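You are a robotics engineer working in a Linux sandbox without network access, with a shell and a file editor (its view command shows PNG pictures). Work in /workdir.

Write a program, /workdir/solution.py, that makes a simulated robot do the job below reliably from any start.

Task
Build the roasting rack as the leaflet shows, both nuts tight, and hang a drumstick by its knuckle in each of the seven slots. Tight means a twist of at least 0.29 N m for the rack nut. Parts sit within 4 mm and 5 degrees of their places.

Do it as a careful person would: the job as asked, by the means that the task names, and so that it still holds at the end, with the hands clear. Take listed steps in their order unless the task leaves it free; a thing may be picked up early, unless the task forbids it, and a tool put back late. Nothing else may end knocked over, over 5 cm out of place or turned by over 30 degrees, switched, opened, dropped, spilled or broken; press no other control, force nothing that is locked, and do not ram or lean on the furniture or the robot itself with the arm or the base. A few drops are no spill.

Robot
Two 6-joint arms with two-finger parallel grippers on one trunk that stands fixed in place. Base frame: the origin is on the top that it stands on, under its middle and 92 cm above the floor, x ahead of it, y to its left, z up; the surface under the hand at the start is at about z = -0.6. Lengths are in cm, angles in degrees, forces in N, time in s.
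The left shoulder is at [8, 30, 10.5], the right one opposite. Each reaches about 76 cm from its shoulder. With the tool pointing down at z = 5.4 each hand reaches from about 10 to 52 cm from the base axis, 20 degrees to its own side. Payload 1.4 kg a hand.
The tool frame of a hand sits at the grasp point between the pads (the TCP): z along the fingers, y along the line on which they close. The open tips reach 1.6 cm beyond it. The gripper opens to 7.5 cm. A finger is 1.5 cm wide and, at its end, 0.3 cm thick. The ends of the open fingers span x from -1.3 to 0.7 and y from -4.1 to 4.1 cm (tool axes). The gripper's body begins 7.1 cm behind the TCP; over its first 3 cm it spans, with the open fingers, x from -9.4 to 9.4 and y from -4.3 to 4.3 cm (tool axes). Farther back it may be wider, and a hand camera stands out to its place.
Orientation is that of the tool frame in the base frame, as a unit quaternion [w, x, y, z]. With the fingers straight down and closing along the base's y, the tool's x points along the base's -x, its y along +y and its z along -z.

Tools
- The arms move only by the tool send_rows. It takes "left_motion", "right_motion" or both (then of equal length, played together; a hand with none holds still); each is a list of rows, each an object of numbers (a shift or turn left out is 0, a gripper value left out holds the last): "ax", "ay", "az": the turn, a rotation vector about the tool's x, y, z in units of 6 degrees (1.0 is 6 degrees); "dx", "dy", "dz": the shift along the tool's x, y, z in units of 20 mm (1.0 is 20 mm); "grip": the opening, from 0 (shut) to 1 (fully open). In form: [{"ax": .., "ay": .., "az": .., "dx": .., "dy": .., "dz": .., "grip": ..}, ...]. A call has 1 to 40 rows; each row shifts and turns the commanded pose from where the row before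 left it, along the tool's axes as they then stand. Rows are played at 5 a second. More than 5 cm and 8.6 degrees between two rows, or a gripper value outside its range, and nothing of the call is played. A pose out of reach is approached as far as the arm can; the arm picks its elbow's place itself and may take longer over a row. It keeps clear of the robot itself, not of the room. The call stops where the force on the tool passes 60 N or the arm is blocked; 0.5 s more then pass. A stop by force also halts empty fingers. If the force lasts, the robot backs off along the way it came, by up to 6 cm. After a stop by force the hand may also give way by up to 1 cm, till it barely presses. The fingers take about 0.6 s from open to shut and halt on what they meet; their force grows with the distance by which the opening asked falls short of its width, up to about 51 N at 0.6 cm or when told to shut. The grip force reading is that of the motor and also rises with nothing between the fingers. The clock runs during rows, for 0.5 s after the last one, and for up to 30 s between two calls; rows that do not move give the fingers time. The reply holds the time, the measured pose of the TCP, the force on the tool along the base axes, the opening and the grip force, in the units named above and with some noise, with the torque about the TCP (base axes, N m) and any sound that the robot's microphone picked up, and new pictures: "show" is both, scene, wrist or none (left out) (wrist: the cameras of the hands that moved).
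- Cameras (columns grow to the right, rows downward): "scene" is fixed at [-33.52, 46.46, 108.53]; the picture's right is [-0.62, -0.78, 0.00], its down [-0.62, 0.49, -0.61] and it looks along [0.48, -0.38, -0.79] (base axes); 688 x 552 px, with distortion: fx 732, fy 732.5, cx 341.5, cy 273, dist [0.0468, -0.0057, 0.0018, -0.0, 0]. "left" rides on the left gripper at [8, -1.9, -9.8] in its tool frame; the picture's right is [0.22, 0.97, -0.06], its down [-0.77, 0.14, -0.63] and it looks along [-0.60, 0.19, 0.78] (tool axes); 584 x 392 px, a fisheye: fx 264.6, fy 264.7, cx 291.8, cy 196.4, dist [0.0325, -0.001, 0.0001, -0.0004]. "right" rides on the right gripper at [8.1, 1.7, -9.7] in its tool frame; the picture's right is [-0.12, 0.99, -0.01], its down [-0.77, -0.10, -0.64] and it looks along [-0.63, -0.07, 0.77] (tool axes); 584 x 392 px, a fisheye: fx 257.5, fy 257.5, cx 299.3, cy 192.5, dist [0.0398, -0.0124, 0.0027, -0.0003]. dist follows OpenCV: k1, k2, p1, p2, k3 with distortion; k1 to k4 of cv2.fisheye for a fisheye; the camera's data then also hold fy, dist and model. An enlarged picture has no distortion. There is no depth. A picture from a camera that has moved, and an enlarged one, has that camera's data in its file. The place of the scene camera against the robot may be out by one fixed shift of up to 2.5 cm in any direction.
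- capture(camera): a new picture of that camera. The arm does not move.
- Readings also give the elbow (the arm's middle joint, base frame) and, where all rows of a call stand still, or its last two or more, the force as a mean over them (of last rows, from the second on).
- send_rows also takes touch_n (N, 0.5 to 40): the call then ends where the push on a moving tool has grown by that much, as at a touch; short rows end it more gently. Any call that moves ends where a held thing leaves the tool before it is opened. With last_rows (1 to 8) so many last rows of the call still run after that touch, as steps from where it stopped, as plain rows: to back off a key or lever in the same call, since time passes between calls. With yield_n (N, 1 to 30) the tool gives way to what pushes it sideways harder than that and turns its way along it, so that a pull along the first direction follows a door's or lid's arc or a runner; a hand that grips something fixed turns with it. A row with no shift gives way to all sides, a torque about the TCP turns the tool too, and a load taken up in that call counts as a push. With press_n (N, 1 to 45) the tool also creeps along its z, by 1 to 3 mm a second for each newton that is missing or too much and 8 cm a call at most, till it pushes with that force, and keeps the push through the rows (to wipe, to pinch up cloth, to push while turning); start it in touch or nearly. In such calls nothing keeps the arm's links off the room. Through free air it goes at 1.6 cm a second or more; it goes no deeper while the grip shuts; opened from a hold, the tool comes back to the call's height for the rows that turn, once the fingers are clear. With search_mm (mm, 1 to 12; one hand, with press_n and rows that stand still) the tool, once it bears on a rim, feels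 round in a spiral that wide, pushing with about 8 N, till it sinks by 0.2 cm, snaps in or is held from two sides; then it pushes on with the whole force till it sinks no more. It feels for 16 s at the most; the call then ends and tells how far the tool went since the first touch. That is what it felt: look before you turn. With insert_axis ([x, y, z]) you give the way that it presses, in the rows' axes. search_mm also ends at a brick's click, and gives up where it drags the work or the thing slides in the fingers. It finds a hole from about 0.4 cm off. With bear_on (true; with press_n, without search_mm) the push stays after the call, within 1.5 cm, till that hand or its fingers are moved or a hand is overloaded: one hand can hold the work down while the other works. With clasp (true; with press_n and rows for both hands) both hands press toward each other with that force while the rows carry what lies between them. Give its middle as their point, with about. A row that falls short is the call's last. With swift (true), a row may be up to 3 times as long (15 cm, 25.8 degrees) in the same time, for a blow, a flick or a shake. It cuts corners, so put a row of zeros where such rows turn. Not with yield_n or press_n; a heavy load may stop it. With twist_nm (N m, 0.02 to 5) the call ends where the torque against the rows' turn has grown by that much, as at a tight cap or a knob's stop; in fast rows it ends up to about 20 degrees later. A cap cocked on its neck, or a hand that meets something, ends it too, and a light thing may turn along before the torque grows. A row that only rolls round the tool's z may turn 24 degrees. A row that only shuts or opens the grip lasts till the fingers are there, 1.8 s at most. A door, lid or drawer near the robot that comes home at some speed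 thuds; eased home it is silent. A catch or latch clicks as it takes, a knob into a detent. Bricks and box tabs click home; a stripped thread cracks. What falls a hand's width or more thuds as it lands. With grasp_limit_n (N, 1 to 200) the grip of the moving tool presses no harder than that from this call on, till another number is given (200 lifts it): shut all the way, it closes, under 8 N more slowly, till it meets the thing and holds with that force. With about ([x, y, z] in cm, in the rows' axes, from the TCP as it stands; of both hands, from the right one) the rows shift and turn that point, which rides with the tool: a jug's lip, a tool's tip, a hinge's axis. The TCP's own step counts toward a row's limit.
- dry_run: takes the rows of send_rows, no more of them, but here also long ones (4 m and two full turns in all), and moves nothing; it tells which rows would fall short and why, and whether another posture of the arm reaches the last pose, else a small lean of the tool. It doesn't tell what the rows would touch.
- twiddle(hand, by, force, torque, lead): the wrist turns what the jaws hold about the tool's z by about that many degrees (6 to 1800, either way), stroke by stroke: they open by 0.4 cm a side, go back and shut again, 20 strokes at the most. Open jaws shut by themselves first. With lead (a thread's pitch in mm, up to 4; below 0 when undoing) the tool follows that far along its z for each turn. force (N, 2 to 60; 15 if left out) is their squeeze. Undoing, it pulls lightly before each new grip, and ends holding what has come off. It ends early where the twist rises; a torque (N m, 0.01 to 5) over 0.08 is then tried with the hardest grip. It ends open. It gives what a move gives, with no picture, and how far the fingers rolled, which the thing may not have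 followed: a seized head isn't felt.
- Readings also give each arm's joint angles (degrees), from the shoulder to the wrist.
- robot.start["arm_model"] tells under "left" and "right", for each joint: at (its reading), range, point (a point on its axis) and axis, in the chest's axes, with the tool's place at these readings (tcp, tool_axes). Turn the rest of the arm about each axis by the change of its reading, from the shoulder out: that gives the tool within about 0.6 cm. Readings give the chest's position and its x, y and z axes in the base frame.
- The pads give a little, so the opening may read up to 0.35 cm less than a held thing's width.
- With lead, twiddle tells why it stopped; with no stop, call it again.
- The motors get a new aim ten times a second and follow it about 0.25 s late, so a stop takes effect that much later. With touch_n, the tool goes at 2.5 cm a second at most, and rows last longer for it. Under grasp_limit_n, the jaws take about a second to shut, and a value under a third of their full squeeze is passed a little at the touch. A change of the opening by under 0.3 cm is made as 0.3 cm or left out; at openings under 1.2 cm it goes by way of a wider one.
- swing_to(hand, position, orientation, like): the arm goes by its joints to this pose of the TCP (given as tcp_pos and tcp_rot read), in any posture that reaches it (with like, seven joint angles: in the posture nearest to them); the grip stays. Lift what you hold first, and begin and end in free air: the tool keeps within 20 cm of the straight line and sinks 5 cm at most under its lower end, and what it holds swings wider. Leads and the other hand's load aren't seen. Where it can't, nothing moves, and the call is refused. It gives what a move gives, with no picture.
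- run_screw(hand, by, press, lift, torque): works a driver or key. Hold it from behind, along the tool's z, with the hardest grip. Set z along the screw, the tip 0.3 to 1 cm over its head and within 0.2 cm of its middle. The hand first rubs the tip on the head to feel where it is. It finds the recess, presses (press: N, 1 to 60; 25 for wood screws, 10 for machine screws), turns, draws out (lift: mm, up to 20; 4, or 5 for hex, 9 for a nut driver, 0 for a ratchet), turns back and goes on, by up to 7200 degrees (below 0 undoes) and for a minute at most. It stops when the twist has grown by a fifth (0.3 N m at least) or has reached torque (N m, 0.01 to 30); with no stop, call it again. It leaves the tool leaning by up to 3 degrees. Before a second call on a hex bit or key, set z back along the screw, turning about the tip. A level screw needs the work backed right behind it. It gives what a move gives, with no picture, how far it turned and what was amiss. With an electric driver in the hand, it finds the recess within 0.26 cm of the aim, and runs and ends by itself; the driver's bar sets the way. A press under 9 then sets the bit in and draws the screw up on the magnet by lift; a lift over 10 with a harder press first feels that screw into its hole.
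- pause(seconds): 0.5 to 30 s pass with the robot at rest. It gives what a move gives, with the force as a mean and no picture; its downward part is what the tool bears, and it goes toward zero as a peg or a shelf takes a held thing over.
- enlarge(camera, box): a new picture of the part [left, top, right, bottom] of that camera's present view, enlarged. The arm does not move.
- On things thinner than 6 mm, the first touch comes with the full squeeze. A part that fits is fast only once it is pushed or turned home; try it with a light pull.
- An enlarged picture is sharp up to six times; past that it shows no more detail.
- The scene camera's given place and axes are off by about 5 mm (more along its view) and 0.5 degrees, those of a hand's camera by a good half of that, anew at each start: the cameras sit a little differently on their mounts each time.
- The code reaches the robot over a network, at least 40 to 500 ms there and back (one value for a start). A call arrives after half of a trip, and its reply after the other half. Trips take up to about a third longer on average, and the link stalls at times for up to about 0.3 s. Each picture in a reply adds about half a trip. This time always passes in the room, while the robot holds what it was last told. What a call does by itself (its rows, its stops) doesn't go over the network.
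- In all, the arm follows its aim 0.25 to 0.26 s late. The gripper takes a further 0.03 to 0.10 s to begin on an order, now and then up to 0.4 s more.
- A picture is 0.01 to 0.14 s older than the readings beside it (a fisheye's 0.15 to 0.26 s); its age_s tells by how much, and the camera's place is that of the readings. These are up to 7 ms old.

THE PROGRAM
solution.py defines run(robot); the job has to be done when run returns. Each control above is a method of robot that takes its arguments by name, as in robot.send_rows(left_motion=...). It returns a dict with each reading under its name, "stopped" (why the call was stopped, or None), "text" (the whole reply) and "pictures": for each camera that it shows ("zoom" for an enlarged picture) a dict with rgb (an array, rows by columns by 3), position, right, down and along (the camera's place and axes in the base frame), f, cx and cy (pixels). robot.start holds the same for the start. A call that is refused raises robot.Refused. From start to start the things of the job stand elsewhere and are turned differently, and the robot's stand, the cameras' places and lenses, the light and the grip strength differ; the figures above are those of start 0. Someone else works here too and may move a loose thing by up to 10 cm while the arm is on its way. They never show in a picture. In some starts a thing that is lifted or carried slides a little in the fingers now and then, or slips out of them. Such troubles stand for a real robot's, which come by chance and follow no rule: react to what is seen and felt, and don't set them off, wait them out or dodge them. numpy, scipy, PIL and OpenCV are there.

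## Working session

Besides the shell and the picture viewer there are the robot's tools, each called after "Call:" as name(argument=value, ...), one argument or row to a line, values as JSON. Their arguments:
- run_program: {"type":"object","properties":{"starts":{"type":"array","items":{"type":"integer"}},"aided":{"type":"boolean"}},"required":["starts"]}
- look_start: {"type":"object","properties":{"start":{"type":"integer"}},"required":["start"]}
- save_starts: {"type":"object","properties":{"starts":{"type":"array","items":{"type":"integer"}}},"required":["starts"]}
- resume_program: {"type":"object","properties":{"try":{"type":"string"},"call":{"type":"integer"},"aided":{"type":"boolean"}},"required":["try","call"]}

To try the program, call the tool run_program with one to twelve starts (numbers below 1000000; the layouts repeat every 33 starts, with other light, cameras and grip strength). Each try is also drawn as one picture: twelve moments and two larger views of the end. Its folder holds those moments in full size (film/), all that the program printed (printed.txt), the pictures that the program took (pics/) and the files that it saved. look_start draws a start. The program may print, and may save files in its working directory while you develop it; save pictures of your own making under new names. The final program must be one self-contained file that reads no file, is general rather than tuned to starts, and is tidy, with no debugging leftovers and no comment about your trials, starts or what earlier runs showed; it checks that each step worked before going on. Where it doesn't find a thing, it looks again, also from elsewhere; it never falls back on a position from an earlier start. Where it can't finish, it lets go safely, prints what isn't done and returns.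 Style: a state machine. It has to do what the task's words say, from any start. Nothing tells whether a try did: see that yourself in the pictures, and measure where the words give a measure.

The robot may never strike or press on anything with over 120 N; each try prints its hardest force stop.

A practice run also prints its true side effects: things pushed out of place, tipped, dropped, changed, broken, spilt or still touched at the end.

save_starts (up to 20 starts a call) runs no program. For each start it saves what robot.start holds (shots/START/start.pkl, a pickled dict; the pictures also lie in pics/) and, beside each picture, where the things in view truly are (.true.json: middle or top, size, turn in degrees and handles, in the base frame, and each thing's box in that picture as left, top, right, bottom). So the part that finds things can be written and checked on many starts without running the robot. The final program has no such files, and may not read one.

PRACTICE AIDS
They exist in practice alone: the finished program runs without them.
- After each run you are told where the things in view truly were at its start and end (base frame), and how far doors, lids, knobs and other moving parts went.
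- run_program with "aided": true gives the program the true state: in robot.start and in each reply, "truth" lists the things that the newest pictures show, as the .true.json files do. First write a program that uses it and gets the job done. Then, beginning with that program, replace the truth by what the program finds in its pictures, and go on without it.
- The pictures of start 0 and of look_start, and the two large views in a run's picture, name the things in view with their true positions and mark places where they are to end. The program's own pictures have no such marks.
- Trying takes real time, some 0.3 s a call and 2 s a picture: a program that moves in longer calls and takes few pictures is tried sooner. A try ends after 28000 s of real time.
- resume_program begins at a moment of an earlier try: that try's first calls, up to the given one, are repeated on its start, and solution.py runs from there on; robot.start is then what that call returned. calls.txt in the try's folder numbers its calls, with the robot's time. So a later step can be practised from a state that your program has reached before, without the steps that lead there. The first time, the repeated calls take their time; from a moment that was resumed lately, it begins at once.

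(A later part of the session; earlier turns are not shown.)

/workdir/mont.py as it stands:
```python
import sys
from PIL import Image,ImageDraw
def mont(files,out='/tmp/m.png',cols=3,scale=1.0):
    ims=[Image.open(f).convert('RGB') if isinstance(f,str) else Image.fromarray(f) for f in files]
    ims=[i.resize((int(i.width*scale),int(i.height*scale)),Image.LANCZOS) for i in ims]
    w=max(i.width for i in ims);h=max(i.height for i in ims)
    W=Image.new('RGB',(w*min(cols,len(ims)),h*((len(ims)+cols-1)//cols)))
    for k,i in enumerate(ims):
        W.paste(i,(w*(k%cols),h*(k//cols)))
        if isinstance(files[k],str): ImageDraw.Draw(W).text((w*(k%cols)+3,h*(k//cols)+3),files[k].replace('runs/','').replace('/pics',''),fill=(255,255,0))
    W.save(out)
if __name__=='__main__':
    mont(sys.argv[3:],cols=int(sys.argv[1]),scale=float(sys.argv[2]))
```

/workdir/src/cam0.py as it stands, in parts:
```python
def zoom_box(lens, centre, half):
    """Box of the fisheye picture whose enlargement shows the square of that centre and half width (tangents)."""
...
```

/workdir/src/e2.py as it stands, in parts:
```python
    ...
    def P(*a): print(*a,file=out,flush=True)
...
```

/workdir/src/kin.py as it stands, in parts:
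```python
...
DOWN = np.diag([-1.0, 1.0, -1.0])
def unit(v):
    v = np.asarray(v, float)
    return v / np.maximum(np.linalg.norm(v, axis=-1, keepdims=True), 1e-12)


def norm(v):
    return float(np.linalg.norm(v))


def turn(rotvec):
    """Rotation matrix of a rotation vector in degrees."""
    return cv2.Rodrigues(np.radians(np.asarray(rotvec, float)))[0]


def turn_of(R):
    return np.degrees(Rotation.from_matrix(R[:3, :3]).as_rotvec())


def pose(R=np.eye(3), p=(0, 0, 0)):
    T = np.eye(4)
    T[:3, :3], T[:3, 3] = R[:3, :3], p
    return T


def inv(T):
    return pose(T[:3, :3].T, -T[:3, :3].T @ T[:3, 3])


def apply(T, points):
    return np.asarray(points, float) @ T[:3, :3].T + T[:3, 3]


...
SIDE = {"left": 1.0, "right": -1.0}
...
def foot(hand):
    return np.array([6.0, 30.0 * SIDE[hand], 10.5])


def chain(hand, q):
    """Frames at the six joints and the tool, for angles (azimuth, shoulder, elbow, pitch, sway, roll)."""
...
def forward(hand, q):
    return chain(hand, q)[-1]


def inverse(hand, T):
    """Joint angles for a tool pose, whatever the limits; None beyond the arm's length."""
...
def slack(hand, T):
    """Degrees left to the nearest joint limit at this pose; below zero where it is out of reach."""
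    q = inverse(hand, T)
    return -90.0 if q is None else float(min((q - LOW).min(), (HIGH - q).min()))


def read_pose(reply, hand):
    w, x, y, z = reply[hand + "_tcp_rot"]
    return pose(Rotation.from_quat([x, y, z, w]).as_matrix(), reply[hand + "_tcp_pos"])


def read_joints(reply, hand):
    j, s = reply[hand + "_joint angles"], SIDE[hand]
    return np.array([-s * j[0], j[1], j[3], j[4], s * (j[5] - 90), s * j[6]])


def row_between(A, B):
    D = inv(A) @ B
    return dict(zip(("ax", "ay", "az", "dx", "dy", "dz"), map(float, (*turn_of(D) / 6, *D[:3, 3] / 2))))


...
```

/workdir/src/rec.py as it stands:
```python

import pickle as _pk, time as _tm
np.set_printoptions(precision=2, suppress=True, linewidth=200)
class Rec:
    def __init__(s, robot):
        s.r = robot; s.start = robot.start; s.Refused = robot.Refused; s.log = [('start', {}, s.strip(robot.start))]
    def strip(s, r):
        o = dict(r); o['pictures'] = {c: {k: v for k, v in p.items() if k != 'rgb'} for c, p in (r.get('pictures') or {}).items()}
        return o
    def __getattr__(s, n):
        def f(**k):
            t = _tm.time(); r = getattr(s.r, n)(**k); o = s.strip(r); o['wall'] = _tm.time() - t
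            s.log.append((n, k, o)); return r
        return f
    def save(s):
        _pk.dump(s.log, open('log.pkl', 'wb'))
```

View /tmp/m.png

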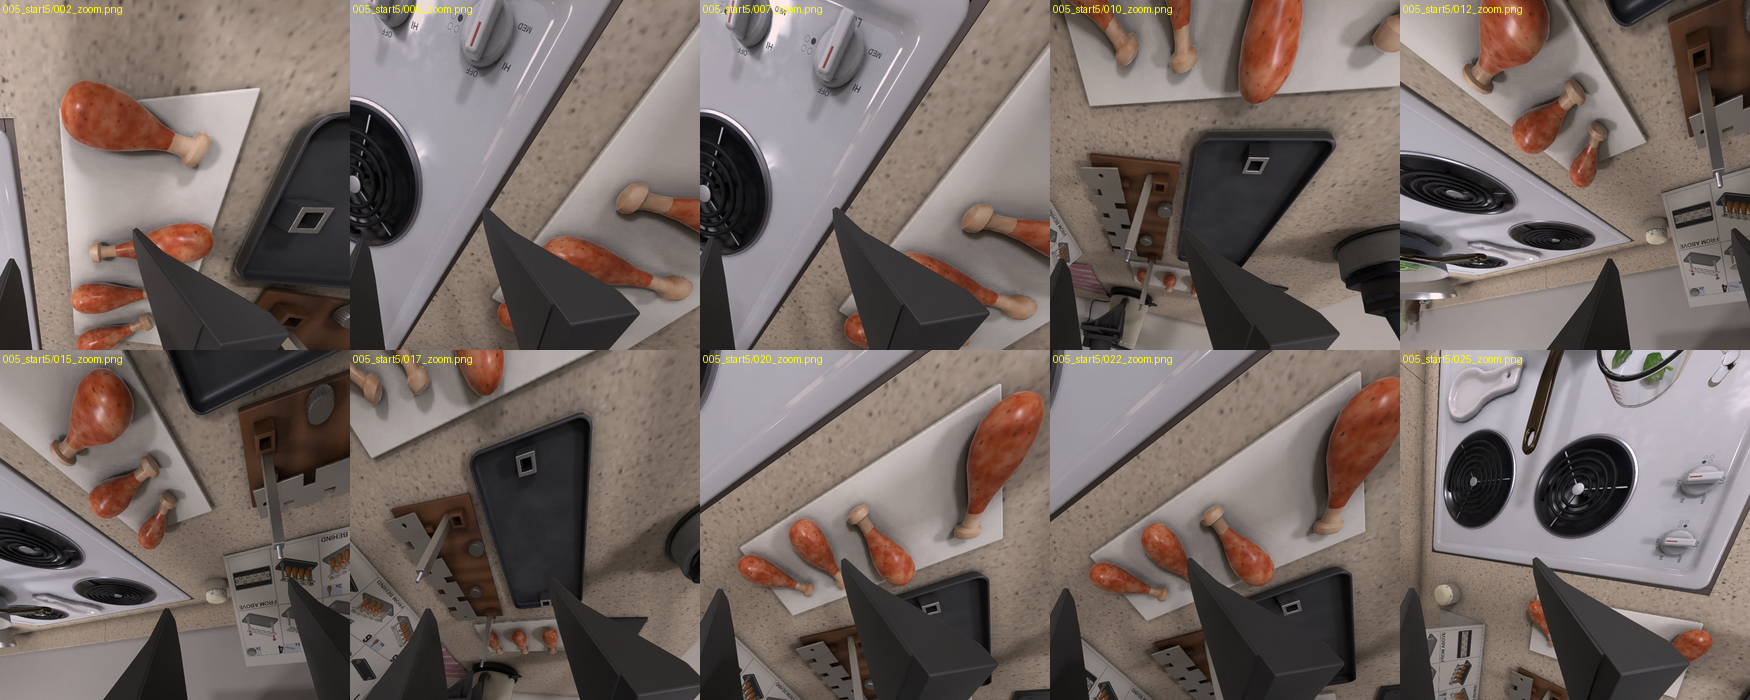

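```bash
cd /workdir; cat > dev.py <<'E'
import pickle,glob,json,numpy as np,cv2,os,time
from PIL import Image
from mont import mont
np.set_printoptions(precision=2,suppress=True,linewidth=200)
def load(d):
    L=pickle.load(open(d+'/log.pkl','rb'))
    fs={}
    for f in sorted(glob.glob(d+'/pics/*.png'),key=lambda f:int(os.path.basename(f).split('_')[0])):
        fs.setdefault(os.path.basename(f)[:-4].split('_')[1],[]).append(f)
    for n,k,r in L:
        for c,p in r['pictures'].items():
            if fs.get(c):
                p['file']=fs[c].pop(0); p['rgb']=np.array(Image.open(p['file']).convert('RGB'))
    return L
E
cat > sfm.py <<'E'
from dev import *
import sys
exec(open('src/kin.py').read())
d=sys.argv[1]; z0=float(sys.argv[2])
L=load(d); V=[]
for i,(n,k,r) in enumerate(L):
    if n=='enlarge':
        p=r['pictures']['zoom']; p['T']=pose(Rotation.from_matrix(np.c_[p['right'],p['down'],p['along']]).as_matrix(),p['position']); p['r']=L[i-1][2]; V.append(p)
S=10
gx,gy=np.meshgrid(np.arange(-5,70,1/S),np.arange(-60,25,1/S)); G=np.stack([gx,gy,gx*0+z0],-1)
def proj(p,P,T=None):
    c=apply(inv(p['T'] if T is None else T),P); return c[...,:2]/np.maximum(c[...,2:],1e-3)*p['f']+[p['cx'],p['cy']]
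sift=cv2.SIFT_create(3000,contrastThreshold=0.02)
ims=[]
for p in V:
    uv=proj(p,G).astype(np.float32); o=cv2.remap(p['rgb'],uv[...,0],uv[...,1],cv2.INTER_LINEAR)
    m=(uv>2).all(-1)&(uv<581).all(-1)&(np.linalg.norm(G-p['position'],axis=-1)<np.minimum(2.0*(p['position'][2]-z0),55))
    p['o']=o;p['m']=m
lg=lambda o:np.log(cv2.GaussianBlur(o.astype(np.float32),(0,0),3)+5)
ch=lambda o:(lambda l:np.stack([l[...,0]-l[...,1],l[...,1]-l[...,2]],-1))(lg(o))
ref=np.median(np.concatenate([ch(p['o'])[p['m']&(gx<13)&(gx>7)&(abs(gy+10)<10)] for p in V]),0); print(ref)
for p in V:
    o=p['o'];g=np.log(o.astype(np.float32).mean(-1)+5)
    m=p['m']&(np.linalg.norm(ch(o)-ref,axis=-1)<0.06)&(g>np.log(50))
    m=cv2.erode(cv2.morphologyEx(m.astype(np.uint8),cv2.MORPH_CLOSE,np.ones((5,5))),np.ones((11,11)))
    hp=cv2.GaussianBlur(g,(0,0),1.0)-cv2.GaussianBlur(g,(0,0),4)
    u=np.clip(128+hp*900,0,255).astype(np.uint8)
    kp=sift.detect(u,m); kp=list({(round(k.pt[0]),round(k.pt[1])):k for k in kp}.values())
    for k in kp: k.angle=0;k.size=5;k.octave=0
    kp,de=sift.compute(u,kp) if kp else ([],None)
    p['xy']=np.array([k.pt for k in kp]).reshape(-1,2)/S+[-5,-60]; p['de']=de
    p['uv']=proj(p,np.c_[p['xy'],np.full(len(kp),z0)])
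    ims.append(np.dstack([u*m]*3))
print([len(p['xy']) for p in V]); mont(ims[:8],cols=4,scale=.6)
M=[];bf=cv2.BFMatcher()
for i,a in enumerate(V):
    for j,b in enumerate(V[:i]):
        if len(a['xy'])<10 or len(b['xy'])<10: continue
        mm=np.array([(m.queryIdx,m.trainIdx) for m,n in bf.knnMatch(a['de'],b['de'],k=2) if m.distance<0.8*n.distance]).reshape(-1,2).astype(int)
        mm=mm[np.linalg.norm(a['xy'][mm[:,0]]-b['xy'][mm[:,1]],axis=1)<9]
        if len(mm)<12: continue
        H,inl=cv2.findHomography(a['xy'][mm[:,0]],b['xy'][mm[:,1]],cv2.RANSAC,0.1)
        if H is None or inl.sum()<12: continue
        mm=mm[inl[:,0]>0]; mm=mm[np.random.permutation(len(mm))[:60]]
        M.append((i,j,a['uv'][mm[:,0]],b['uv'][mm[:,1]]))
print(len(M),[sum(len(m[2]) for m in M if k in m[:2]) for k in range(len(V))])
for p in V:
    for k in('o','m','rgb','de'): del p[k]
pickle.dump((V,M,z0),open(d+'/sfm.pkl','wb'))
E
time python3 sfm.py runs/005_start0 -0.6;python3 sfm.py runs/005_start28 -0.3; python3 sfm.py runs/005_start5 -0.5
```

```text
[-0.02  0.15]
[926, 407, 318, 744, 1006, 878, 940, 942, 881, 214, 1104, 1097, 1085, 1178, 1129, 1064, 813, 863, 1238, 873, 814, 1090, 1037, 1041, 962, 695, 770, 630, 966, 1008, 1043, 993, 1092, 859, 584, 329, 1102, 1338, 1286, 355, 1031, 964, 994, 1012, 984]
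780 [1787, 808, 624, 2237, 1921, 2043, 2232, 2110, 2058, 533, 1472, 1807, 2305, 2271, 2252, 2301, 1790, 1803, 1759, 1948, 2047, 1927, 2320, 2326, 2263, 2254, 2363, 1448, 2494, 2505, 2074, 1667, 1691, 2164, 2206, 1927, 1631, 827, 741, 1406, 2033, 2032, 2217, 2234, 2200]
[0.02 0.13]
[877, 632, 524, 537, 634, 605, 774, 672, 642, 237, 845, 827, 654, 894, 847, 767, 864, 749, 1004, 746, 641, 820, 695, 723, 752, 477, 533, 518, 643, 698, 787, 1003, 1092, 490, 547, 371, 933, 1105, 1119, 519, 757, 795, 706, 667, 712]
729 [1250, 723, 685, 1937, 1993, 2139, 2060, 1644, 1541, 616, 1416, 1426, 2176, 2217, 2139, 2158, 1664, 1755, 1532, 1878, 1862, 1566, 2157, 2172, 2087, 1787, 1870, 991, 2177, 2205, 1901, 1473, 1566, 1833, 2149, 1883, 1185, 795, 751, 1546, 1882, 1862, 1872, 1955, 1998]
[0.12 0.1 ]
[700, 633, 502, 1003, 1093, 888, 1258, 977, 984, 262, 1420, 1465, 1204, 1255, 1170, 1186, 1050, 1126, 1126, 1069, 1005, 1224, 1284, 1299, 1360, 857, 848, 1101, 1046, 1137, 1315, 1016, 1099, 1182, 762, 479, 1537, 1488, 1495, 649, 1296, 1256, 1146, 1294, 1377]
728 [910, 854, 832, 2263, 2012, 2075, 2188, 2331, 2049, 534, 1720, 1971, 2140, 1988, 1999, 2069, 1475, 1615, 2014, 1858, 1961, 1990, 2250, 2259, 2192, 2264, 2323, 1229, 1919, 2020, 2059, 1298, 1291, 2096, 2106, 1851, 1234, 830, 819, 1557, 1852, 1784, 2085, 2223, 2189]
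real	0m16.104s
user	0m21.742s
sys	0m1.735s
```

View /tmp/m.png

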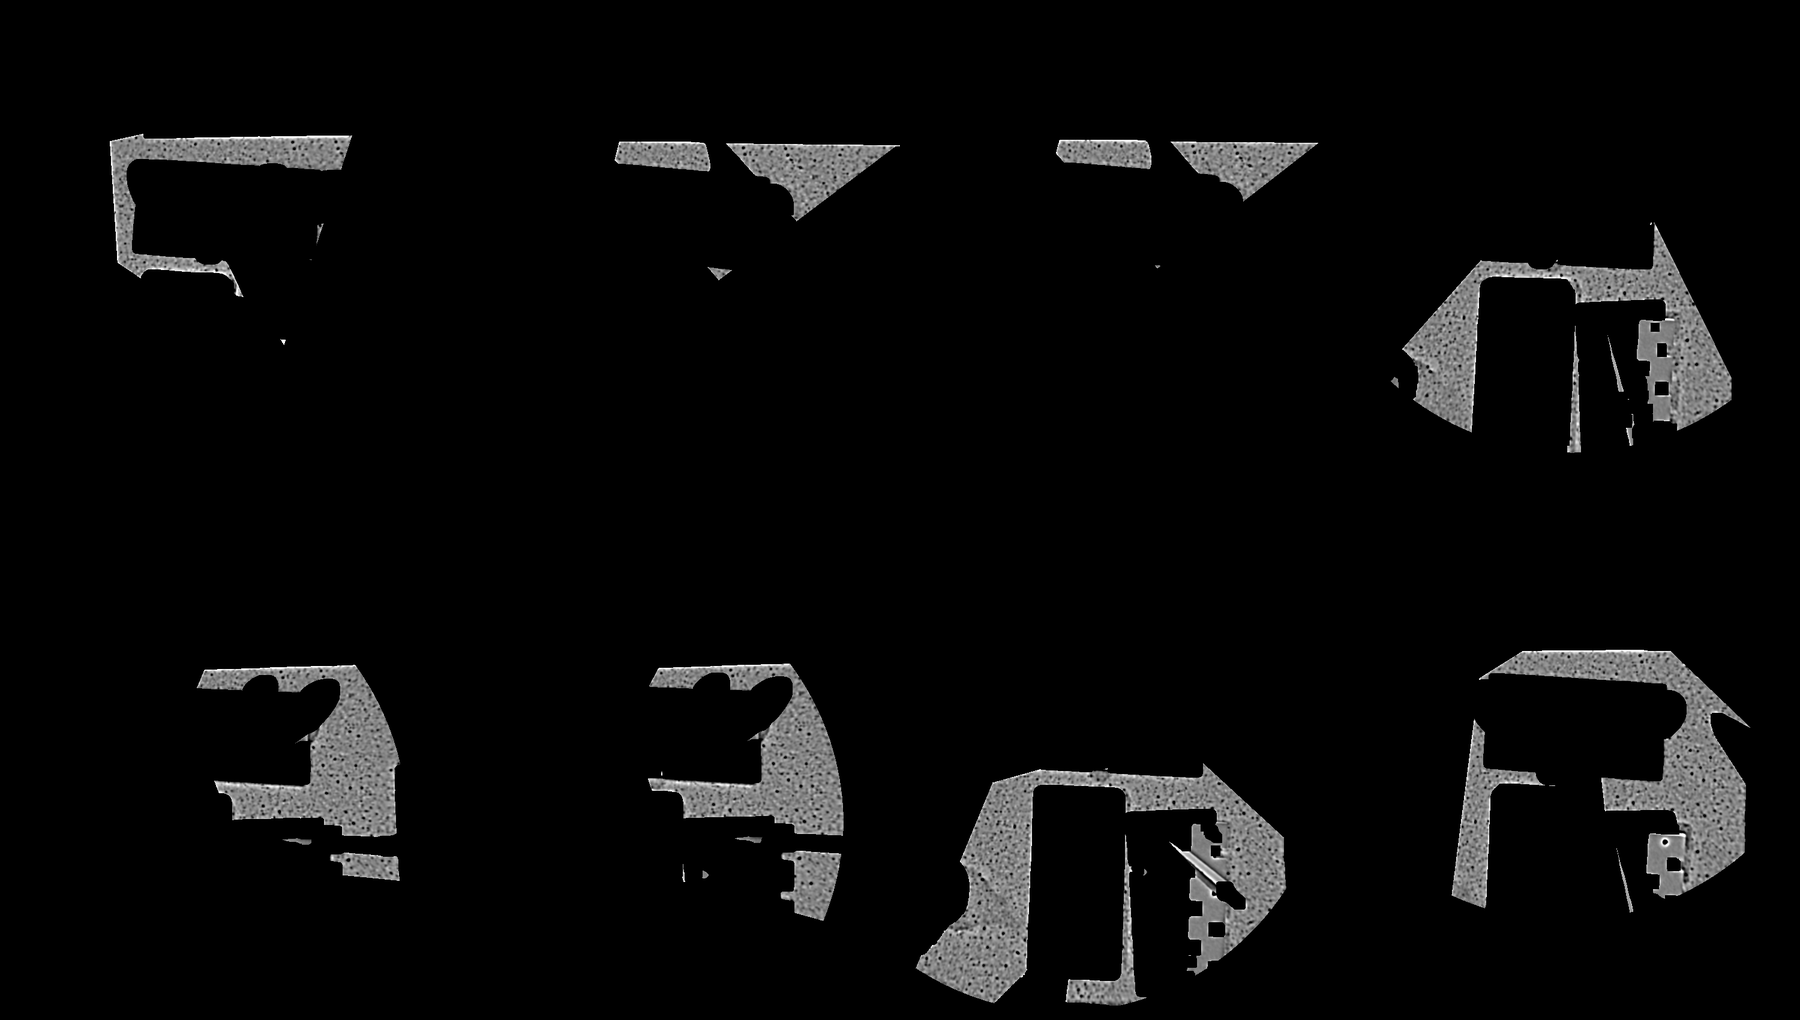

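```bash
cd /workdir; cat > ba.py <<'E'
from dev import *
import sys
exec(open('src/kin.py').read())
def skew(v):
    o=np.zeros(v.shape[:-1]+(3,3)); o[...,0,1]=-v[...,2];o[...,0,2]=v[...,1];o[...,1,2]=-v[...,0]; return o-np.swapaxes(o,-1,-2)
def ba(d):
    V,M,z0=pickle.load(open(d+'/sfm.pkl','rb'))
    Ts=[p['T'].copy() for p in V]; n=len(V)
    def hit(i,uv):
        p=V[i];T=Ts[i]; r=np.c_[(uv-[p['cx'],p['cy']])/p['f'],np.ones(len(uv))]@T[:3,:3].T
        v=r*((z0-T[2,3])/r[:,2])[:,None]; A=np.zeros((len(uv),2,3));A[:,0,0]=A[:,1,1]=1;A[:,:,2]=-r[:,:2]/r[:,2:]
        return (v+T[:3,3])[:,:2],np.concatenate([A@-skew(v)*np.pi/180,A],-1),(v*v).sum(1)/abs(v[:,2])
    for it in range(12):
        H=np.zeros((6*n,6*n));g=np.zeros(6*n);E=[]
        for i,j,a,b in M:
            pa,Ja,da=hit(i,a);pb,Jb,db=hit(j,b); e=pa-pb; sg=0.02; r=np.linalg.norm(e,axis=1);E+=list(r)
            w=1/sg**2/(1+(r/(3.0 if it<3 else 0.3 if it<5 else 0.05))**2); J=np.concatenate([Ja,-Jb],-1); ix=np.r_[6*i:6*i+6,6*j:6*j+6]
            H[np.ix_(ix,ix)]+=np.einsum('n,nai,naj->ij',w,J,J); g[ix]+=np.einsum('n,nai,na->i',w,J,e)
        for i in range(n):
            e=np.r_[turn_of(Ts[i][:3,:3]@V[i]['T'][:3,:3].T),Ts[i][:3,3]-V[i]['T'][:3,3]];w=np.array([.1,.1,.1,1,1,1]);H[6*i:6*i+6,6*i:6*i+6]+=np.diag(w);g[6*i:6*i+6]+=w*e
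        a=np.zeros(6*n);a[5::6]=1;H+=1e7*np.outer(a,a);g+=1e7*a*sum(T[2,3]-p['T'][2,3] for T,p in zip(Ts,V))
        x=-np.linalg.solve(H,g).reshape(n,6)
        Ts=[pose(turn(x[i,:3])@T[:3,:3],T[:3,3]+x[i,3:]) for i,T in enumerate(Ts)]
    print('median',np.median(E))
    return V,Ts,z0
for d in sys.argv[1:]:
    if not os.path.exists(d+'/ba.pkl'): pickle.dump(ba(d),open(d+'/ba.pkl','wb'))
    V,Ts,z0=pickle.load(open(d+'/ba.pkl','rb')); h='right'
    Es=[inv(read_pose(p['r'],h))@p['T'] for p in V]; E0=pose(Rotation.from_matrix([e[:3,:3] for e in Es]).mean().as_matrix(),np.mean([e[:3,3] for e in Es],0))
    print('E spread',np.std([np.r_[turn_of(inv(E0)@e),e[:3,3]] for e in Es],0))
    Q=np.array([inverse(h,p['T']@inv(E0)) for p in V]); QC=np.array([inverse(h,p['r']['cmd']) for p in V])
    print('joint read vs ik',np.std(Q-[read_joints(p['r'],h) for p in V],0))
    def grav(q):
        F=chain(h,q); ms=[(1,1.47,(0,0,13.2)),(2,.98,(12.2,0,5.4)),(3,.47,(0,0,-5.8)),(4,.4,(0,0,-3.6)),(5,.7,(0,0,-7))]
        ax=[2,1,1,1,0,2]
        return np.array([sum(F[j][:3,ax[j]]@np.cross(apply(F[k],c)-F[j][:3,3],[0,0,-9.81*m]) for k,m,c in ms if k>=j)/100 for j in range(6)])
    Gv=np.array([grav(q) for q in Q]); pickle.dump((Q,QC,Gv,E0),open(d+'/q.pkl','wb'))
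    def feats(mode):
        F=[]
        def add(j,v,nm): a=np.zeros((len(Q),6));a[:,j]=v;F.append((a,f'{nm}{j+1}'))
        for j in range(1,6): add(j,1,'o')
        if 'g' in mode:
            for j in range(1,6): add(j,Gv[:,j],'g')
        if 's' in mode:
            for j in range(1,6): add(j,np.tanh(Gv[:,j]/.1),'s')
        if 'l' in mode:
            for j in range(6): add(j,np.radians(Q[:,j]-Q[:,j].mean()),'l')
        if 'q' in mode:
            for j in range(6): add(j,np.radians(Q[:,j]-Q[:,j].mean())**2,'q')
        if 'e' in mode:
            for j in range(6): add(j,(QC-Q)[:,j],'e')
        return np.array([f[0] for f in F]),[f[1] for f in F]
    raw=np.array([np.r_[turn_of(T[:3,:3]@p['T'][:3,:3].T),(T@inv(E0)-p['T']@inv(E0))[:3,3]] for T,p in zip(Ts,V)]); print('raw mean',raw.mean(0),'sd',raw.std(0))
    for mode in ('','g','gs','l','gl','gslqe'):
        F,nm=feats(mode)
        def res(x,pr=True):
            E=pose(turn(x[4:7])@E0[:3,:3],E0[:3,3]+x[7:10]); dq=np.tensordot(x[10:],F,1); o=[]
            for q,T in zip(Q+dq,Ts):
                A=pose(turn(Z*x[0]),[x[1],x[2],0])@forward(h,q)@E; B=T.copy();B[:3,3]=(B[:3,3]-[25,-20,z0])*(1+x[3]/100)+[25,-20,z0]
                o.append(np.r_[turn_of(B[:3,:3]@A[:3,:3].T)/3,B[:3,3]-A[:3,3]])
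            return np.r_[np.ravel(o),x[4:10]*.1,x[10:]*.01] if pr else np.array(o)*[3,3,3,1,1,1]
        f=optimize.least_squares(res,np.zeros(10+len(F)),loss='soft_l1',f_scale=.1,max_nfev=12)
        print(mode,'mad',1.48*np.median(abs(res(f.x,False)),0),f.x[:10],' '.join(f'{a}={b:.2f}' for a,b in zip(nm,f.x[10:])))
E
time python3 ba.py runs/005_*
```

```text
median 0.02370532064491822
E spread [0.05 0.04 0.05 0.02 0.02 0.02]
joint read vs ik [0.04 0.04 0.05 0.04 0.04 0.03]
raw mean [-1.85 -0.46 -0.29  0.07 -0.24 -0.12] sd [0.32 0.69 0.51 0.37 0.5  0.31]
 mad [0.21 0.09 0.18 0.08 0.07 0.04] [ 0.8  -0.62 -0.31 -0.03 -0.16 -0.14  0.06 -0.61 -0.34  0.37] o2=0.15 o3=-0.40 o4=1.01 o5=-2.31 o6=-0.26
g mad [0.13 0.11 0.19 0.05 0.06 0.04] [ 0.84 -0.54 -0.27 -0.19 -0.2  -0.17  0.06 -0.61 -0.33  0.45] o2=-0.43 o3=-0.37 o4=0.82 o5=-2.35 o6=-0.29 g2=0.06 g3=0.03 g4=0.42 g5=0.79 g6=0.00
gs mad [0.14 0.09 0.2  0.05 0.05 0.04] [ 0.81 -0.54 -0.26 -0.16 -0.18 -0.16  0.06 -0.61 -0.33  0.44] o2=-0.19 o3=-0.25 o4=0.74 o5=-2.33 o6=-0.25 g2=0.06 g3=0.05 g4=0.25 g5=0.41 g6=-0.00 s2=-0.19 s3=-0.25 s4=0.23 s5=0.09 s6=0.00
l mad [0.17 0.07 0.16 0.05 0.06 0.04] [ 0.85 -0.62 -0.33 -0.05 -0.17 -0.19  0.06 -0.6  -0.33  0.45] o2=0.13 o3=-0.54 o4=1.19 o5=-2.35 o6=-0.30 l1=-0.14 l2=0.44 l3=0.14 l4=-0.27 l5=-0.42 l6=-0.03
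gl mad [0.14 0.07 0.18 0.04 0.06 0.04] [ 0.84 -0.6  -0.31 -0.07 -0.2  -0.17  0.06 -0.59 -0.33  0.44] o2=-0.32 o3=-0.67 o4=0.78 o5=-2.35 o6=-0.29 g2=0.08 g3=0.03 g4=0.62 g5=-0.34 g6=0.00 l1=-0.14 l2=-0.11 l3=0.31 l4=0.53 l5=-0.59 l6=-0.02
gslqe mad [0.13 0.06 0.1  0.04 0.03 0.03] [ 0.83 -0.6  -0.3  -0.1  -0.19 -0.17  0.06 -0.59 -0.33  0.4 ] o2=-0.29 o3=0.07 o4=0.64 o5=-2.32 o6=-0.25 g2=0.13 g3=-0.10 g4=0.42 g5=-1.01 g6=0.00 s2=-0.29 s3=0.07 s4=0.17 s5=0.12 s6=0.00 l1=-0.04 l2=-0.52 l3=0.28 l4=0.30 l5=-0.68 l6=-0.04 q1=0.12 q2=-0.08 q3=-0.15 q4=0.39 q5=-0.19 q6=-0.02 e1=-0.44 e2=-0.06 e3=-0.02 e4=-0.06 e5=-0.12 e6=-0.09
median 0.02995086275824643
E spread [0.07 0.05 0.05 0.02 0.02 0.02]
joint read vs ik [0.04 0.05 0.05 0.06 0.05 0.04]
raw mean [-0.37 -1.39 -0.07  0.16 -0.05  0.07] sd [0.4  0.33 0.24 0.49 0.48 0.3 ]
 mad [0.3  0.11 0.18 0.07 0.05 0.07] [ 1.02 -0.77 -0.89  0.68  0.09 -0.01 -0.02 -0.7   0.04  0.13] o2=0.40 o3=-0.66 o4=-0.64 o5=-1.44 o6=-0.66
g mad [0.35 0.15 0.15 0.05 0.06 0.05] [ 1.06 -0.7  -0.86  0.56  0.04 -0.05 -0.02 -0.7   0.05  0.21] o2=-0.11 o3=-0.90 o4=-0.73 o5=-1.45 o6=-0.68 g2=0.05 g3=0.06 g4=0.34 g5=0.83 g6=0.00
gs mad [0.27 0.15 0.15 0.05 0.06 0.06] [ 1.02 -0.71 -0.84  0.61  0.06 -0.03 -0.02 -0.69  0.04  0.2 ] o2=-0.03 o3=-0.51 o4=-0.80 o5=-1.43 o6=-0.64 g2=0.05 g3=0.07 g4=0.17 g5=0.56 g6=0.00 s2=-0.03 s3=-0.51 s4=0.24 s5=0.06 s6=0.00
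l mad [0.26 0.1  0.16 0.05 0.05 0.04] [ 1.06 -0.74 -0.88  0.49  0.06 -0.06 -0.02 -0.71  0.04  0.19] o2=0.22 o3=-0.49 o4=-0.62 o5=-1.45 o6=-0.68 l1=-0.11 l2=0.34 l3=-0.09 l4=-0.28 l5=-0.41 l6=-0.03
gl mad [0.3  0.13 0.14 0.05 0.06 0.05] [ 1.03 -0.73 -0.87  0.48  0.04 -0.04 -0.02 -0.71  0.04  0.19] o2=-0.11 o3=-1.41 o4=-0.92 o5=-1.44 o6=-0.66 g2=0.06 g3=0.17 g4=0.47 g5=0.26 g6=-0.00 l1=-0.13 l2=-0.17 l3=-0.10 l4=0.51 l5=-0.29 l6=-0.02
gslqe mad [0.22 0.15 0.12 0.04 0.03 0.05] [ 1.07 -0.76 -0.86  0.41  0.07 -0.02 -0.02 -0.72  0.03  0.15] o2=-0.22 o3=-0.25 o4=-1.09 o5=-1.41 o6=-0.63 g2=0.12 g3=0.04 g4=0.27 g5=-0.31 g6=0.00 s2=-0.22 s3=-0.25 s4=0.18 s5=0.16 s6=-0.00 l1=0.04 l2=-0.68 l3=-0.24 l4=0.28 l5=-0.17 l6=-0.02 q1=-0.20 q2=0.37 q3=-0.65 q4=0.53 q5=-0.27 q6=-0.01 e1=-0.49 e2=-0.02 e3=-0.07 e4=-0.09 e5=-0.17 e6=-0.09
median 0.01854089535155225
E spread [0.07 0.05 0.06 0.02 0.02 0.03]
joint read vs ik [0.04 0.04 0.06 0.06 0.04 0.04]
raw mean [-1.42  0.57  0.7  -0.15 -0.08 -0.17] sd [1.34 1.5  0.33 0.63 0.38 0.17]
 mad [0.28 0.13 0.15 0.07 0.06 0.05] [-2.97  0.72  1.48 -0.57  0.1   0.2  -0.03 -0.31 -0.04  0.24] o2=0.20 o3=-0.24 o4=1.40 o5=0.72 o6=4.14
g mad [0.29 0.12 0.19 0.05 0.06 0.04] [-2.93  0.79  1.51 -0.7   0.06  0.15 -0.04 -0.31 -0.03  0.33] o2=-0.32 o3=-0.48 o4=1.29 o5=0.70 o6=4.10 g2=0.05 g3=0.06 g4=0.38 g5=0.95 g6=0.00
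gs mad [0.27 0.13 0.17 0.05 0.05 0.04] [-2.96  0.79  1.52 -0.67  0.08  0.17 -0.04 -0.3  -0.04  0.32] o2=-0.14 o3=-0.29 o4=1.20 o5=0.71 o6=4.14 g2=0.05 g3=0.07 g4=0.21 g5=0.46 g6=0.00 s2=-0.14 s3=-0.29 s4=0.23 s5=0.11 s6=0.00
l mad [0.28 0.08 0.17 0.05 0.05 0.05] [-2.92  0.73  1.47 -0.67  0.08  0.15 -0.04 -0.31 -0.03  0.32] o2=0.12 o3=-0.27 o4=1.52 o5=0.69 o6=4.10 l1=-0.13 l2=0.40 l3=0.04 l4=-0.28 l5=-0.48 l6=-0.05
gl mad [0.24 0.13 0.18 0.04 0.05 0.05] [-2.94  0.74  1.49 -0.67  0.06  0.16 -0.04 -0.3  -0.03  0.33] o2=0.09 o3=-1.27 o4=1.21 o5=0.70 o6=4.11 g2=0.00 g3=0.18 g4=0.52 g5=0.07 g6=-0.00 l1=-0.13 l2=0.41 l3=0.10 l4=0.53 l5=-0.44 l6=-0.04
gslqe mad [0.23 0.1  0.12 0.04 0.05 0.05] [-2.91  0.72  1.5  -0.72  0.09  0.16 -0.03 -0.32 -0.04  0.28] o2=-0.13 o3=-0.19 o4=1.05 o5=0.72 o6=4.16 g2=0.07 g3=0.05 g4=0.35 g5=-0.46 g6=0.00 s2=-0.13 s3=-0.19 s4=0.15 s5=0.15 s6=0.00 l1=-0.03 l2=-0.18 l3=0.00 l4=0.38 l5=-0.37 l6=-0.03 q1=-0.37 q2=0.16 q3=-0.64 q4=0.66 q5=-0.23 q6=-0.02 e1=-0.37 e2=-0.03 e3=-0.08 e4=-0.05 e5=-0.12 e6=-0.07
real	0m32.514s
user	0m34.443s
sys	0m0.190s
```

```bash
cd /workdir
python3 mont.py 3 0.9 shots/{9,14,17}/pics/000_scene.png shots/{9,14,17}/pics/000_left.png
cat > v.py <<'E'
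from dev import *
s=pickle.load(open('shots/16/start.pkl','rb'));p=s['pictures']['scene']
def ray(u,v):
    K=np.array([[p['f'],0,p['cx']],[0,p['fy'],p['cy']],[0,0,1]]);x=cv2.undistortPoints(np.array([[[u,v]]],float),K,p['dist'])[0,0]
    return x[0]*p['right']+x[1]*p['down']+p['along']
def hit(u,v,n,d):
    r=ray(u,v);return p['position']+r*(d-n@p['position'])/(n@r)
Z=np.array([0,0,1.])
a=hit(1180-688,292,Z,-.3);b=hit(1370-688,352,Z,-.3);print(a,b)
n=np.cross(b-a,Z);n/=np.linalg.norm(n)
n*=np.sign(n[0])
c=hit(1221-688,163,n,n@a+2);print(c)
print(hit(1146-688,177,Z,c[2]),hit(955-688,127,Z,c[2]))
E
python3 v.py
```

```text
[ 75.62 -52.25  -0.3 ] [  80.28 -120.78   -0.3 ]
[ 78.34 -62.84  49.34]
[ 44.92 -58.4   49.34] [51.4  50.14 49.34]
```

View /tmp/m.png

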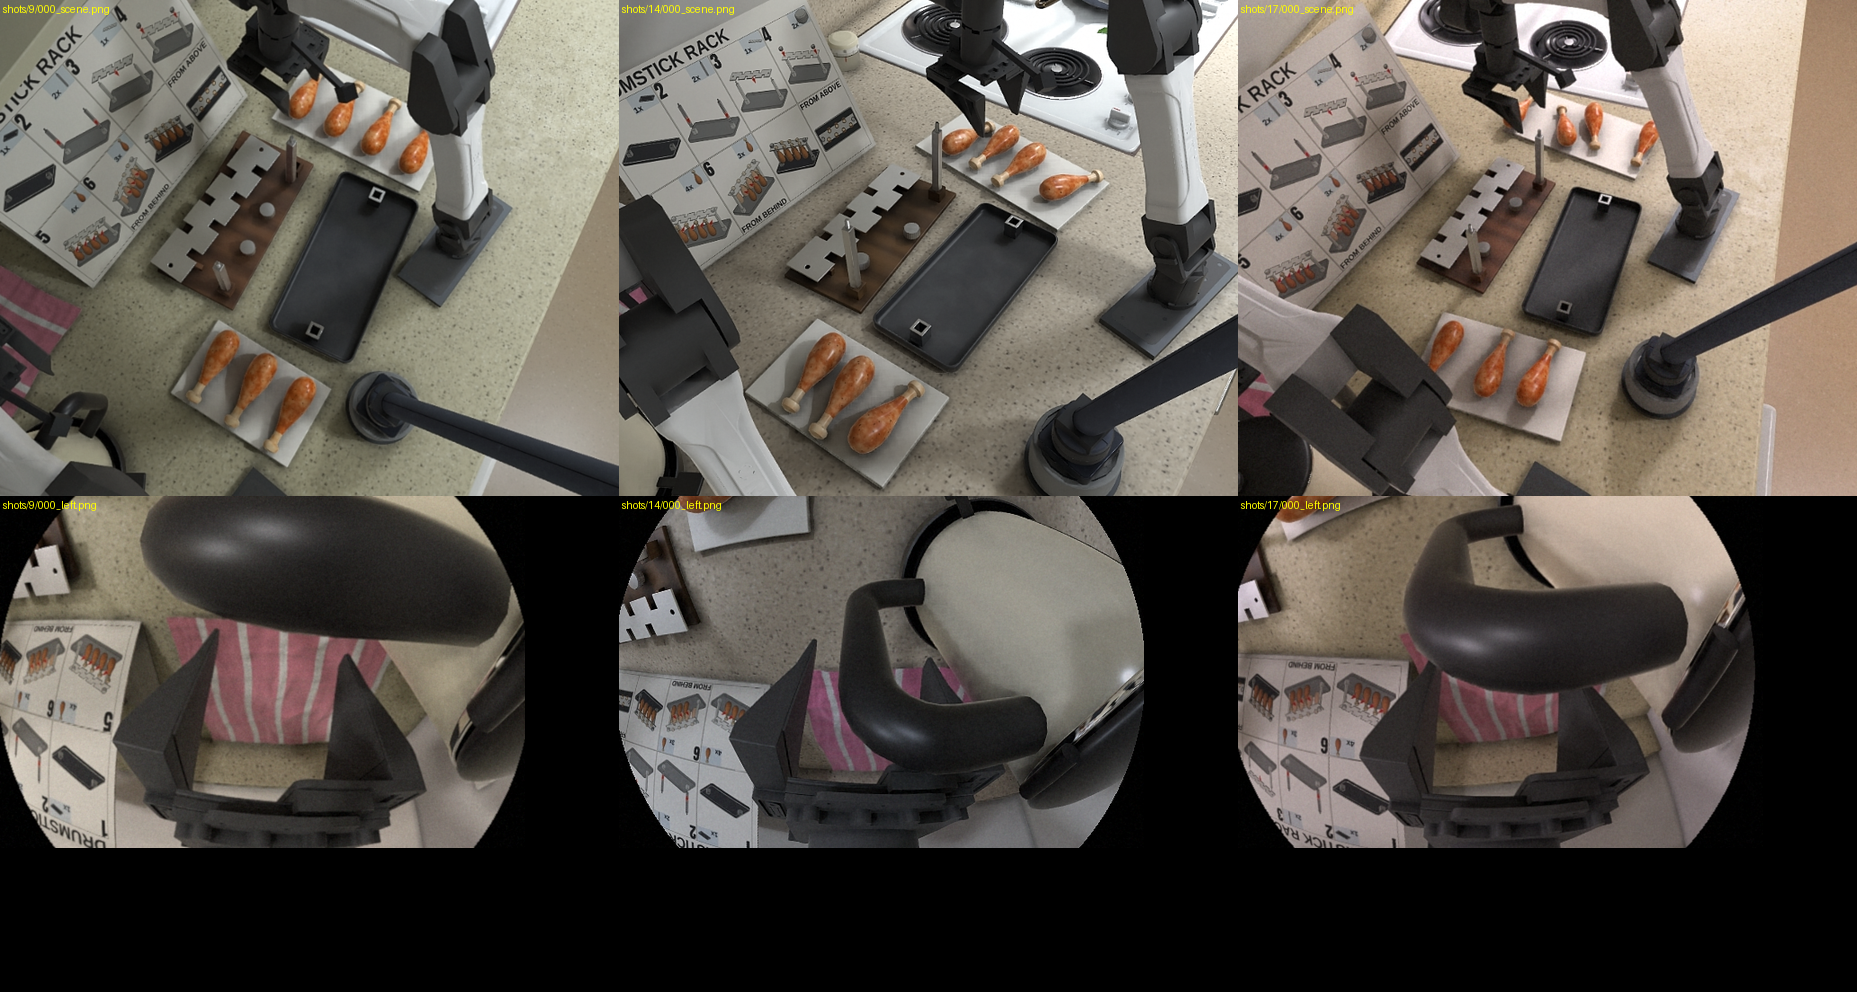

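```bash
cd /workdir; cat > v.py <<'E'
from dev import *
exec(open('src/kin.py').read())
HP=np.array([(0,0,1.6),(.7,4.5,-6),(.7,-4.5,-6),(-9.4,5,-7),(-9.4,-5,-7),(10,3,-8),(10,-3,-8),(10,0,-12)])
S=[(0,-8,-22,84,0,0),(-5,-12,-22,86,-25,60),(8,-5,-20,86,20,-100),(20,-20,-28,70,0,20),(30,5,-20,86,-25,110),(38,8,-20,86,25,-50),(48,18,-30,76,-10,30),(55,-15,-20,80,-30,-20),(55,15,-20,86,10,-112),(65,12,-18,86,-25,85)]
for a,q2,p,q4,b,c in S:
    q=np.array([a,q2,180+p-q2-q4,q4,b,c]);F=chain('right',q);T=F[-1];P=apply(T,HP);cam=apply(T,[8,1.5,-9.8])
    d=T[:3,:3]@[-.1,0,1]
    print(tuple(q.tolist()),'lo',P.min(0).round(),'hi',P.max(0).round(),'wrist',F[3][:3,3].round(),'cam',cam.round(),'sees',(cam-d*cam[2]/d[2]).round())
for p in ([39.6,-30,12],[30,-24,13],[17,-54,12]):
  for z in(14,16,18,20,22,25):
    T=pose(DOWN,[p[0],p[1],z]);ax=np.cross(Z,unit(T[:3,3]-foot('right')))
    for t in range(50):
        U=pose(turn(-unit(ax)*t)@DOWN,T[:3,3])
        if slack('right',U)>1: break
    print(z,t,chain('right',inverse('right',U))[3][:3,3].round(),end='; ')
  print()
E
python3 v.py
```

```text
(0, -8, 82, 84, 0, 0) lo [ 17. -35.  24.] hi [ 37. -25.  35.] wrist [ 26. -30.  49.] cam [ 20. -28.  31.] sees [ 37. -28.   0.]
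(-5, -12, 84, 86, -25, 60) lo [ 18. -48.  28.] hi [ 36. -30.  41.] wrist [ 24. -32.  50.] cam [ 19. -43.  38.] sees [ 36. -60.  -0.]
(8, -5, 79, 86, 20, -100) lo [ 28. -28.  28.] hi [ 38. -10.  44.] wrist [ 27. -27.  49.] cam [ 32. -13.  41.] sees [45.  0.  0.]
(20, -20, 102, 70, 0, 20) lo [ 17. -33.  20.] hi [ 35. -15.  33.] wrist [ 21. -24.  45.] cam [ 19. -28.  26.] sees [ 35. -21.   0.]
(30, 5, 69, 86, -25, 110) lo [ 29. -29.  29.] hi [ 45. -11.  45.] wrist [ 29. -17.  49.] cam [ 40. -26.  42.] sees [ 60. -33.   0.]
(38, 8, 66, 86, 25, -50) lo [ 15. -11.  27.] hi [35. -1. 39.] wrist [ 28. -13.  49.] cam [18. -5. 38.] sees [21. 18.  0.]
(48, 18, 56, 76, -10, 30) lo [ 29. -16.  25.] hi [40.  5. 37.] wrist [27. -6. 48.] cam [ 30. -13.  31.] sees [48.  0.  0.]
(55, -15, 95, 80, -30, -20) lo [ 10. -23.  22.] hi [29. -7. 35.] wrist [ 16. -15.  46.] cam [ 12. -18.  27.] sees [ 36. -18.   0.]
(55, 15, 59, 86, 10, -112) lo [15. -6. 26.] hi [33. 13. 41.] wrist [24. -5. 49.] cam [19. 10. 39.] sees [24. 22.  0.]
(65, 12, 64, 86, -25, 85) lo [ 18. -11.  27.] hi [36.  7. 42.] wrist [19. -3. 48.] cam [31. -9. 39.] sees [50. -3.  0.]
14 0 [ 44. -30.  38.]; 16 2 [ 43. -30.  40.]; 18 6 [ 41. -30.  42.]; 20 10 [ 40. -30.  44.]; 22 14 [ 38. -30.  46.]; 25 20 [ 36. -30.  49.]; 
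14 0 [ 34. -24.  38.]; 16 0 [ 34. -24.  40.]; 18 2 [ 34. -24.  42.]; 20 7 [ 32. -25.  44.]; 22 12 [ 29. -25.  46.]; 25 19 [ 27. -26.  49.]; 
14 0 [ 21. -54.  38.]; 16 0 [ 21. -54.  40.]; 18 2 [ 21. -53.  42.]; 20 6 [ 20. -52.  44.]; 22 11 [ 19. -50.  46.]; 25 18 [ 18. -47.  48.]; 
```

```bash
cd /workdir; cat > src/e3.py <<'E'

SURVEY=[(3,-8,-22,84,0,0),(22,-12,-22,86,-25,60),(8,-5,-20,86,20,-100),(20,-12,-28,76,0,20),(30,0,-20,86,-25,110),(38,5,-20,86,25,-50),(48,15,-30,76,-10,30),(55,-5,-20,82,-30,-20),(50,12,-20,86,10,-112),(65,12,-18,86,-25,85)]
def run(robot):
    robot = Rec(robot)
    try:
        r=robot.start
        C={h:read_pose(r,h) for h in SIDE}
        def play(h,L,**k):
            L=[C[h]]+L; rows=[dict(row_between(a,b),**k) for a,b in zip(L,L[1:])]
            for i in range(0,len(rows),40): r=robot.send_rows(**{h+'_motion':rows[i:i+40]})
            if r['stopped']: print(h,len(robot.log),r['stopped'])
            C[h]=L[-1]; robot.log[-1][2]['cmd']=C[h]; return r
        def jpath(h,q1):
            q0=inverse(h,C[h])
            for n in range(1,80):
                L=[forward(h,q0+(q1-q0)*k/n) for k in range(n+1)]
                if all(norm(a[:3,3]-b[:3,3])<4.5 and norm(turn_of(inv(a)@b))<8 for a,b in zip(L,L[1:])): return L[1:]
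        def J(h,s):
            a,q2,p,q4,b,c=s; m=-SIDE[h]; return np.array([m*a,q2,180+p-q2-q4,q4,m*b,m*c])
        for h in SIDE:
            T=C[h]; ax=unit(np.cross(Z,T[:3,3]-foot(h)))
            play(h,[pose(turn(-ax*35*k/10)@T[:3,:3],T[:3,3]+Z*(24.5-T[2,3])*k/10) for k in range(1,11)])
            play(h,jpath(h,J(h,SURVEY[0])),grip=0.15)
        for h in ('right','left'):
            lens=r['pictures'][h]
            for s in SURVEY:
                L=jpath(h,J(h,s)); play(h,L+[L[-1]]*3)
                robot.enlarge(camera=h,box=zoom_box(lens,(0,-0.85),1.1))
            play(h,jpath(h,J(h,SURVEY[0])))
            for g in (1,0.3):
                play(h,[C[h]]*4,grip=g)
                robot.enlarge(camera=h,box=zoom_box(lens,(0,0.1),0.3+0.3*g))
    finally:
        robot.save()
E
cat src/kin.py src/cam0.py src/rec.py src/e3.py > solution.py
```

```text
(no output)
```

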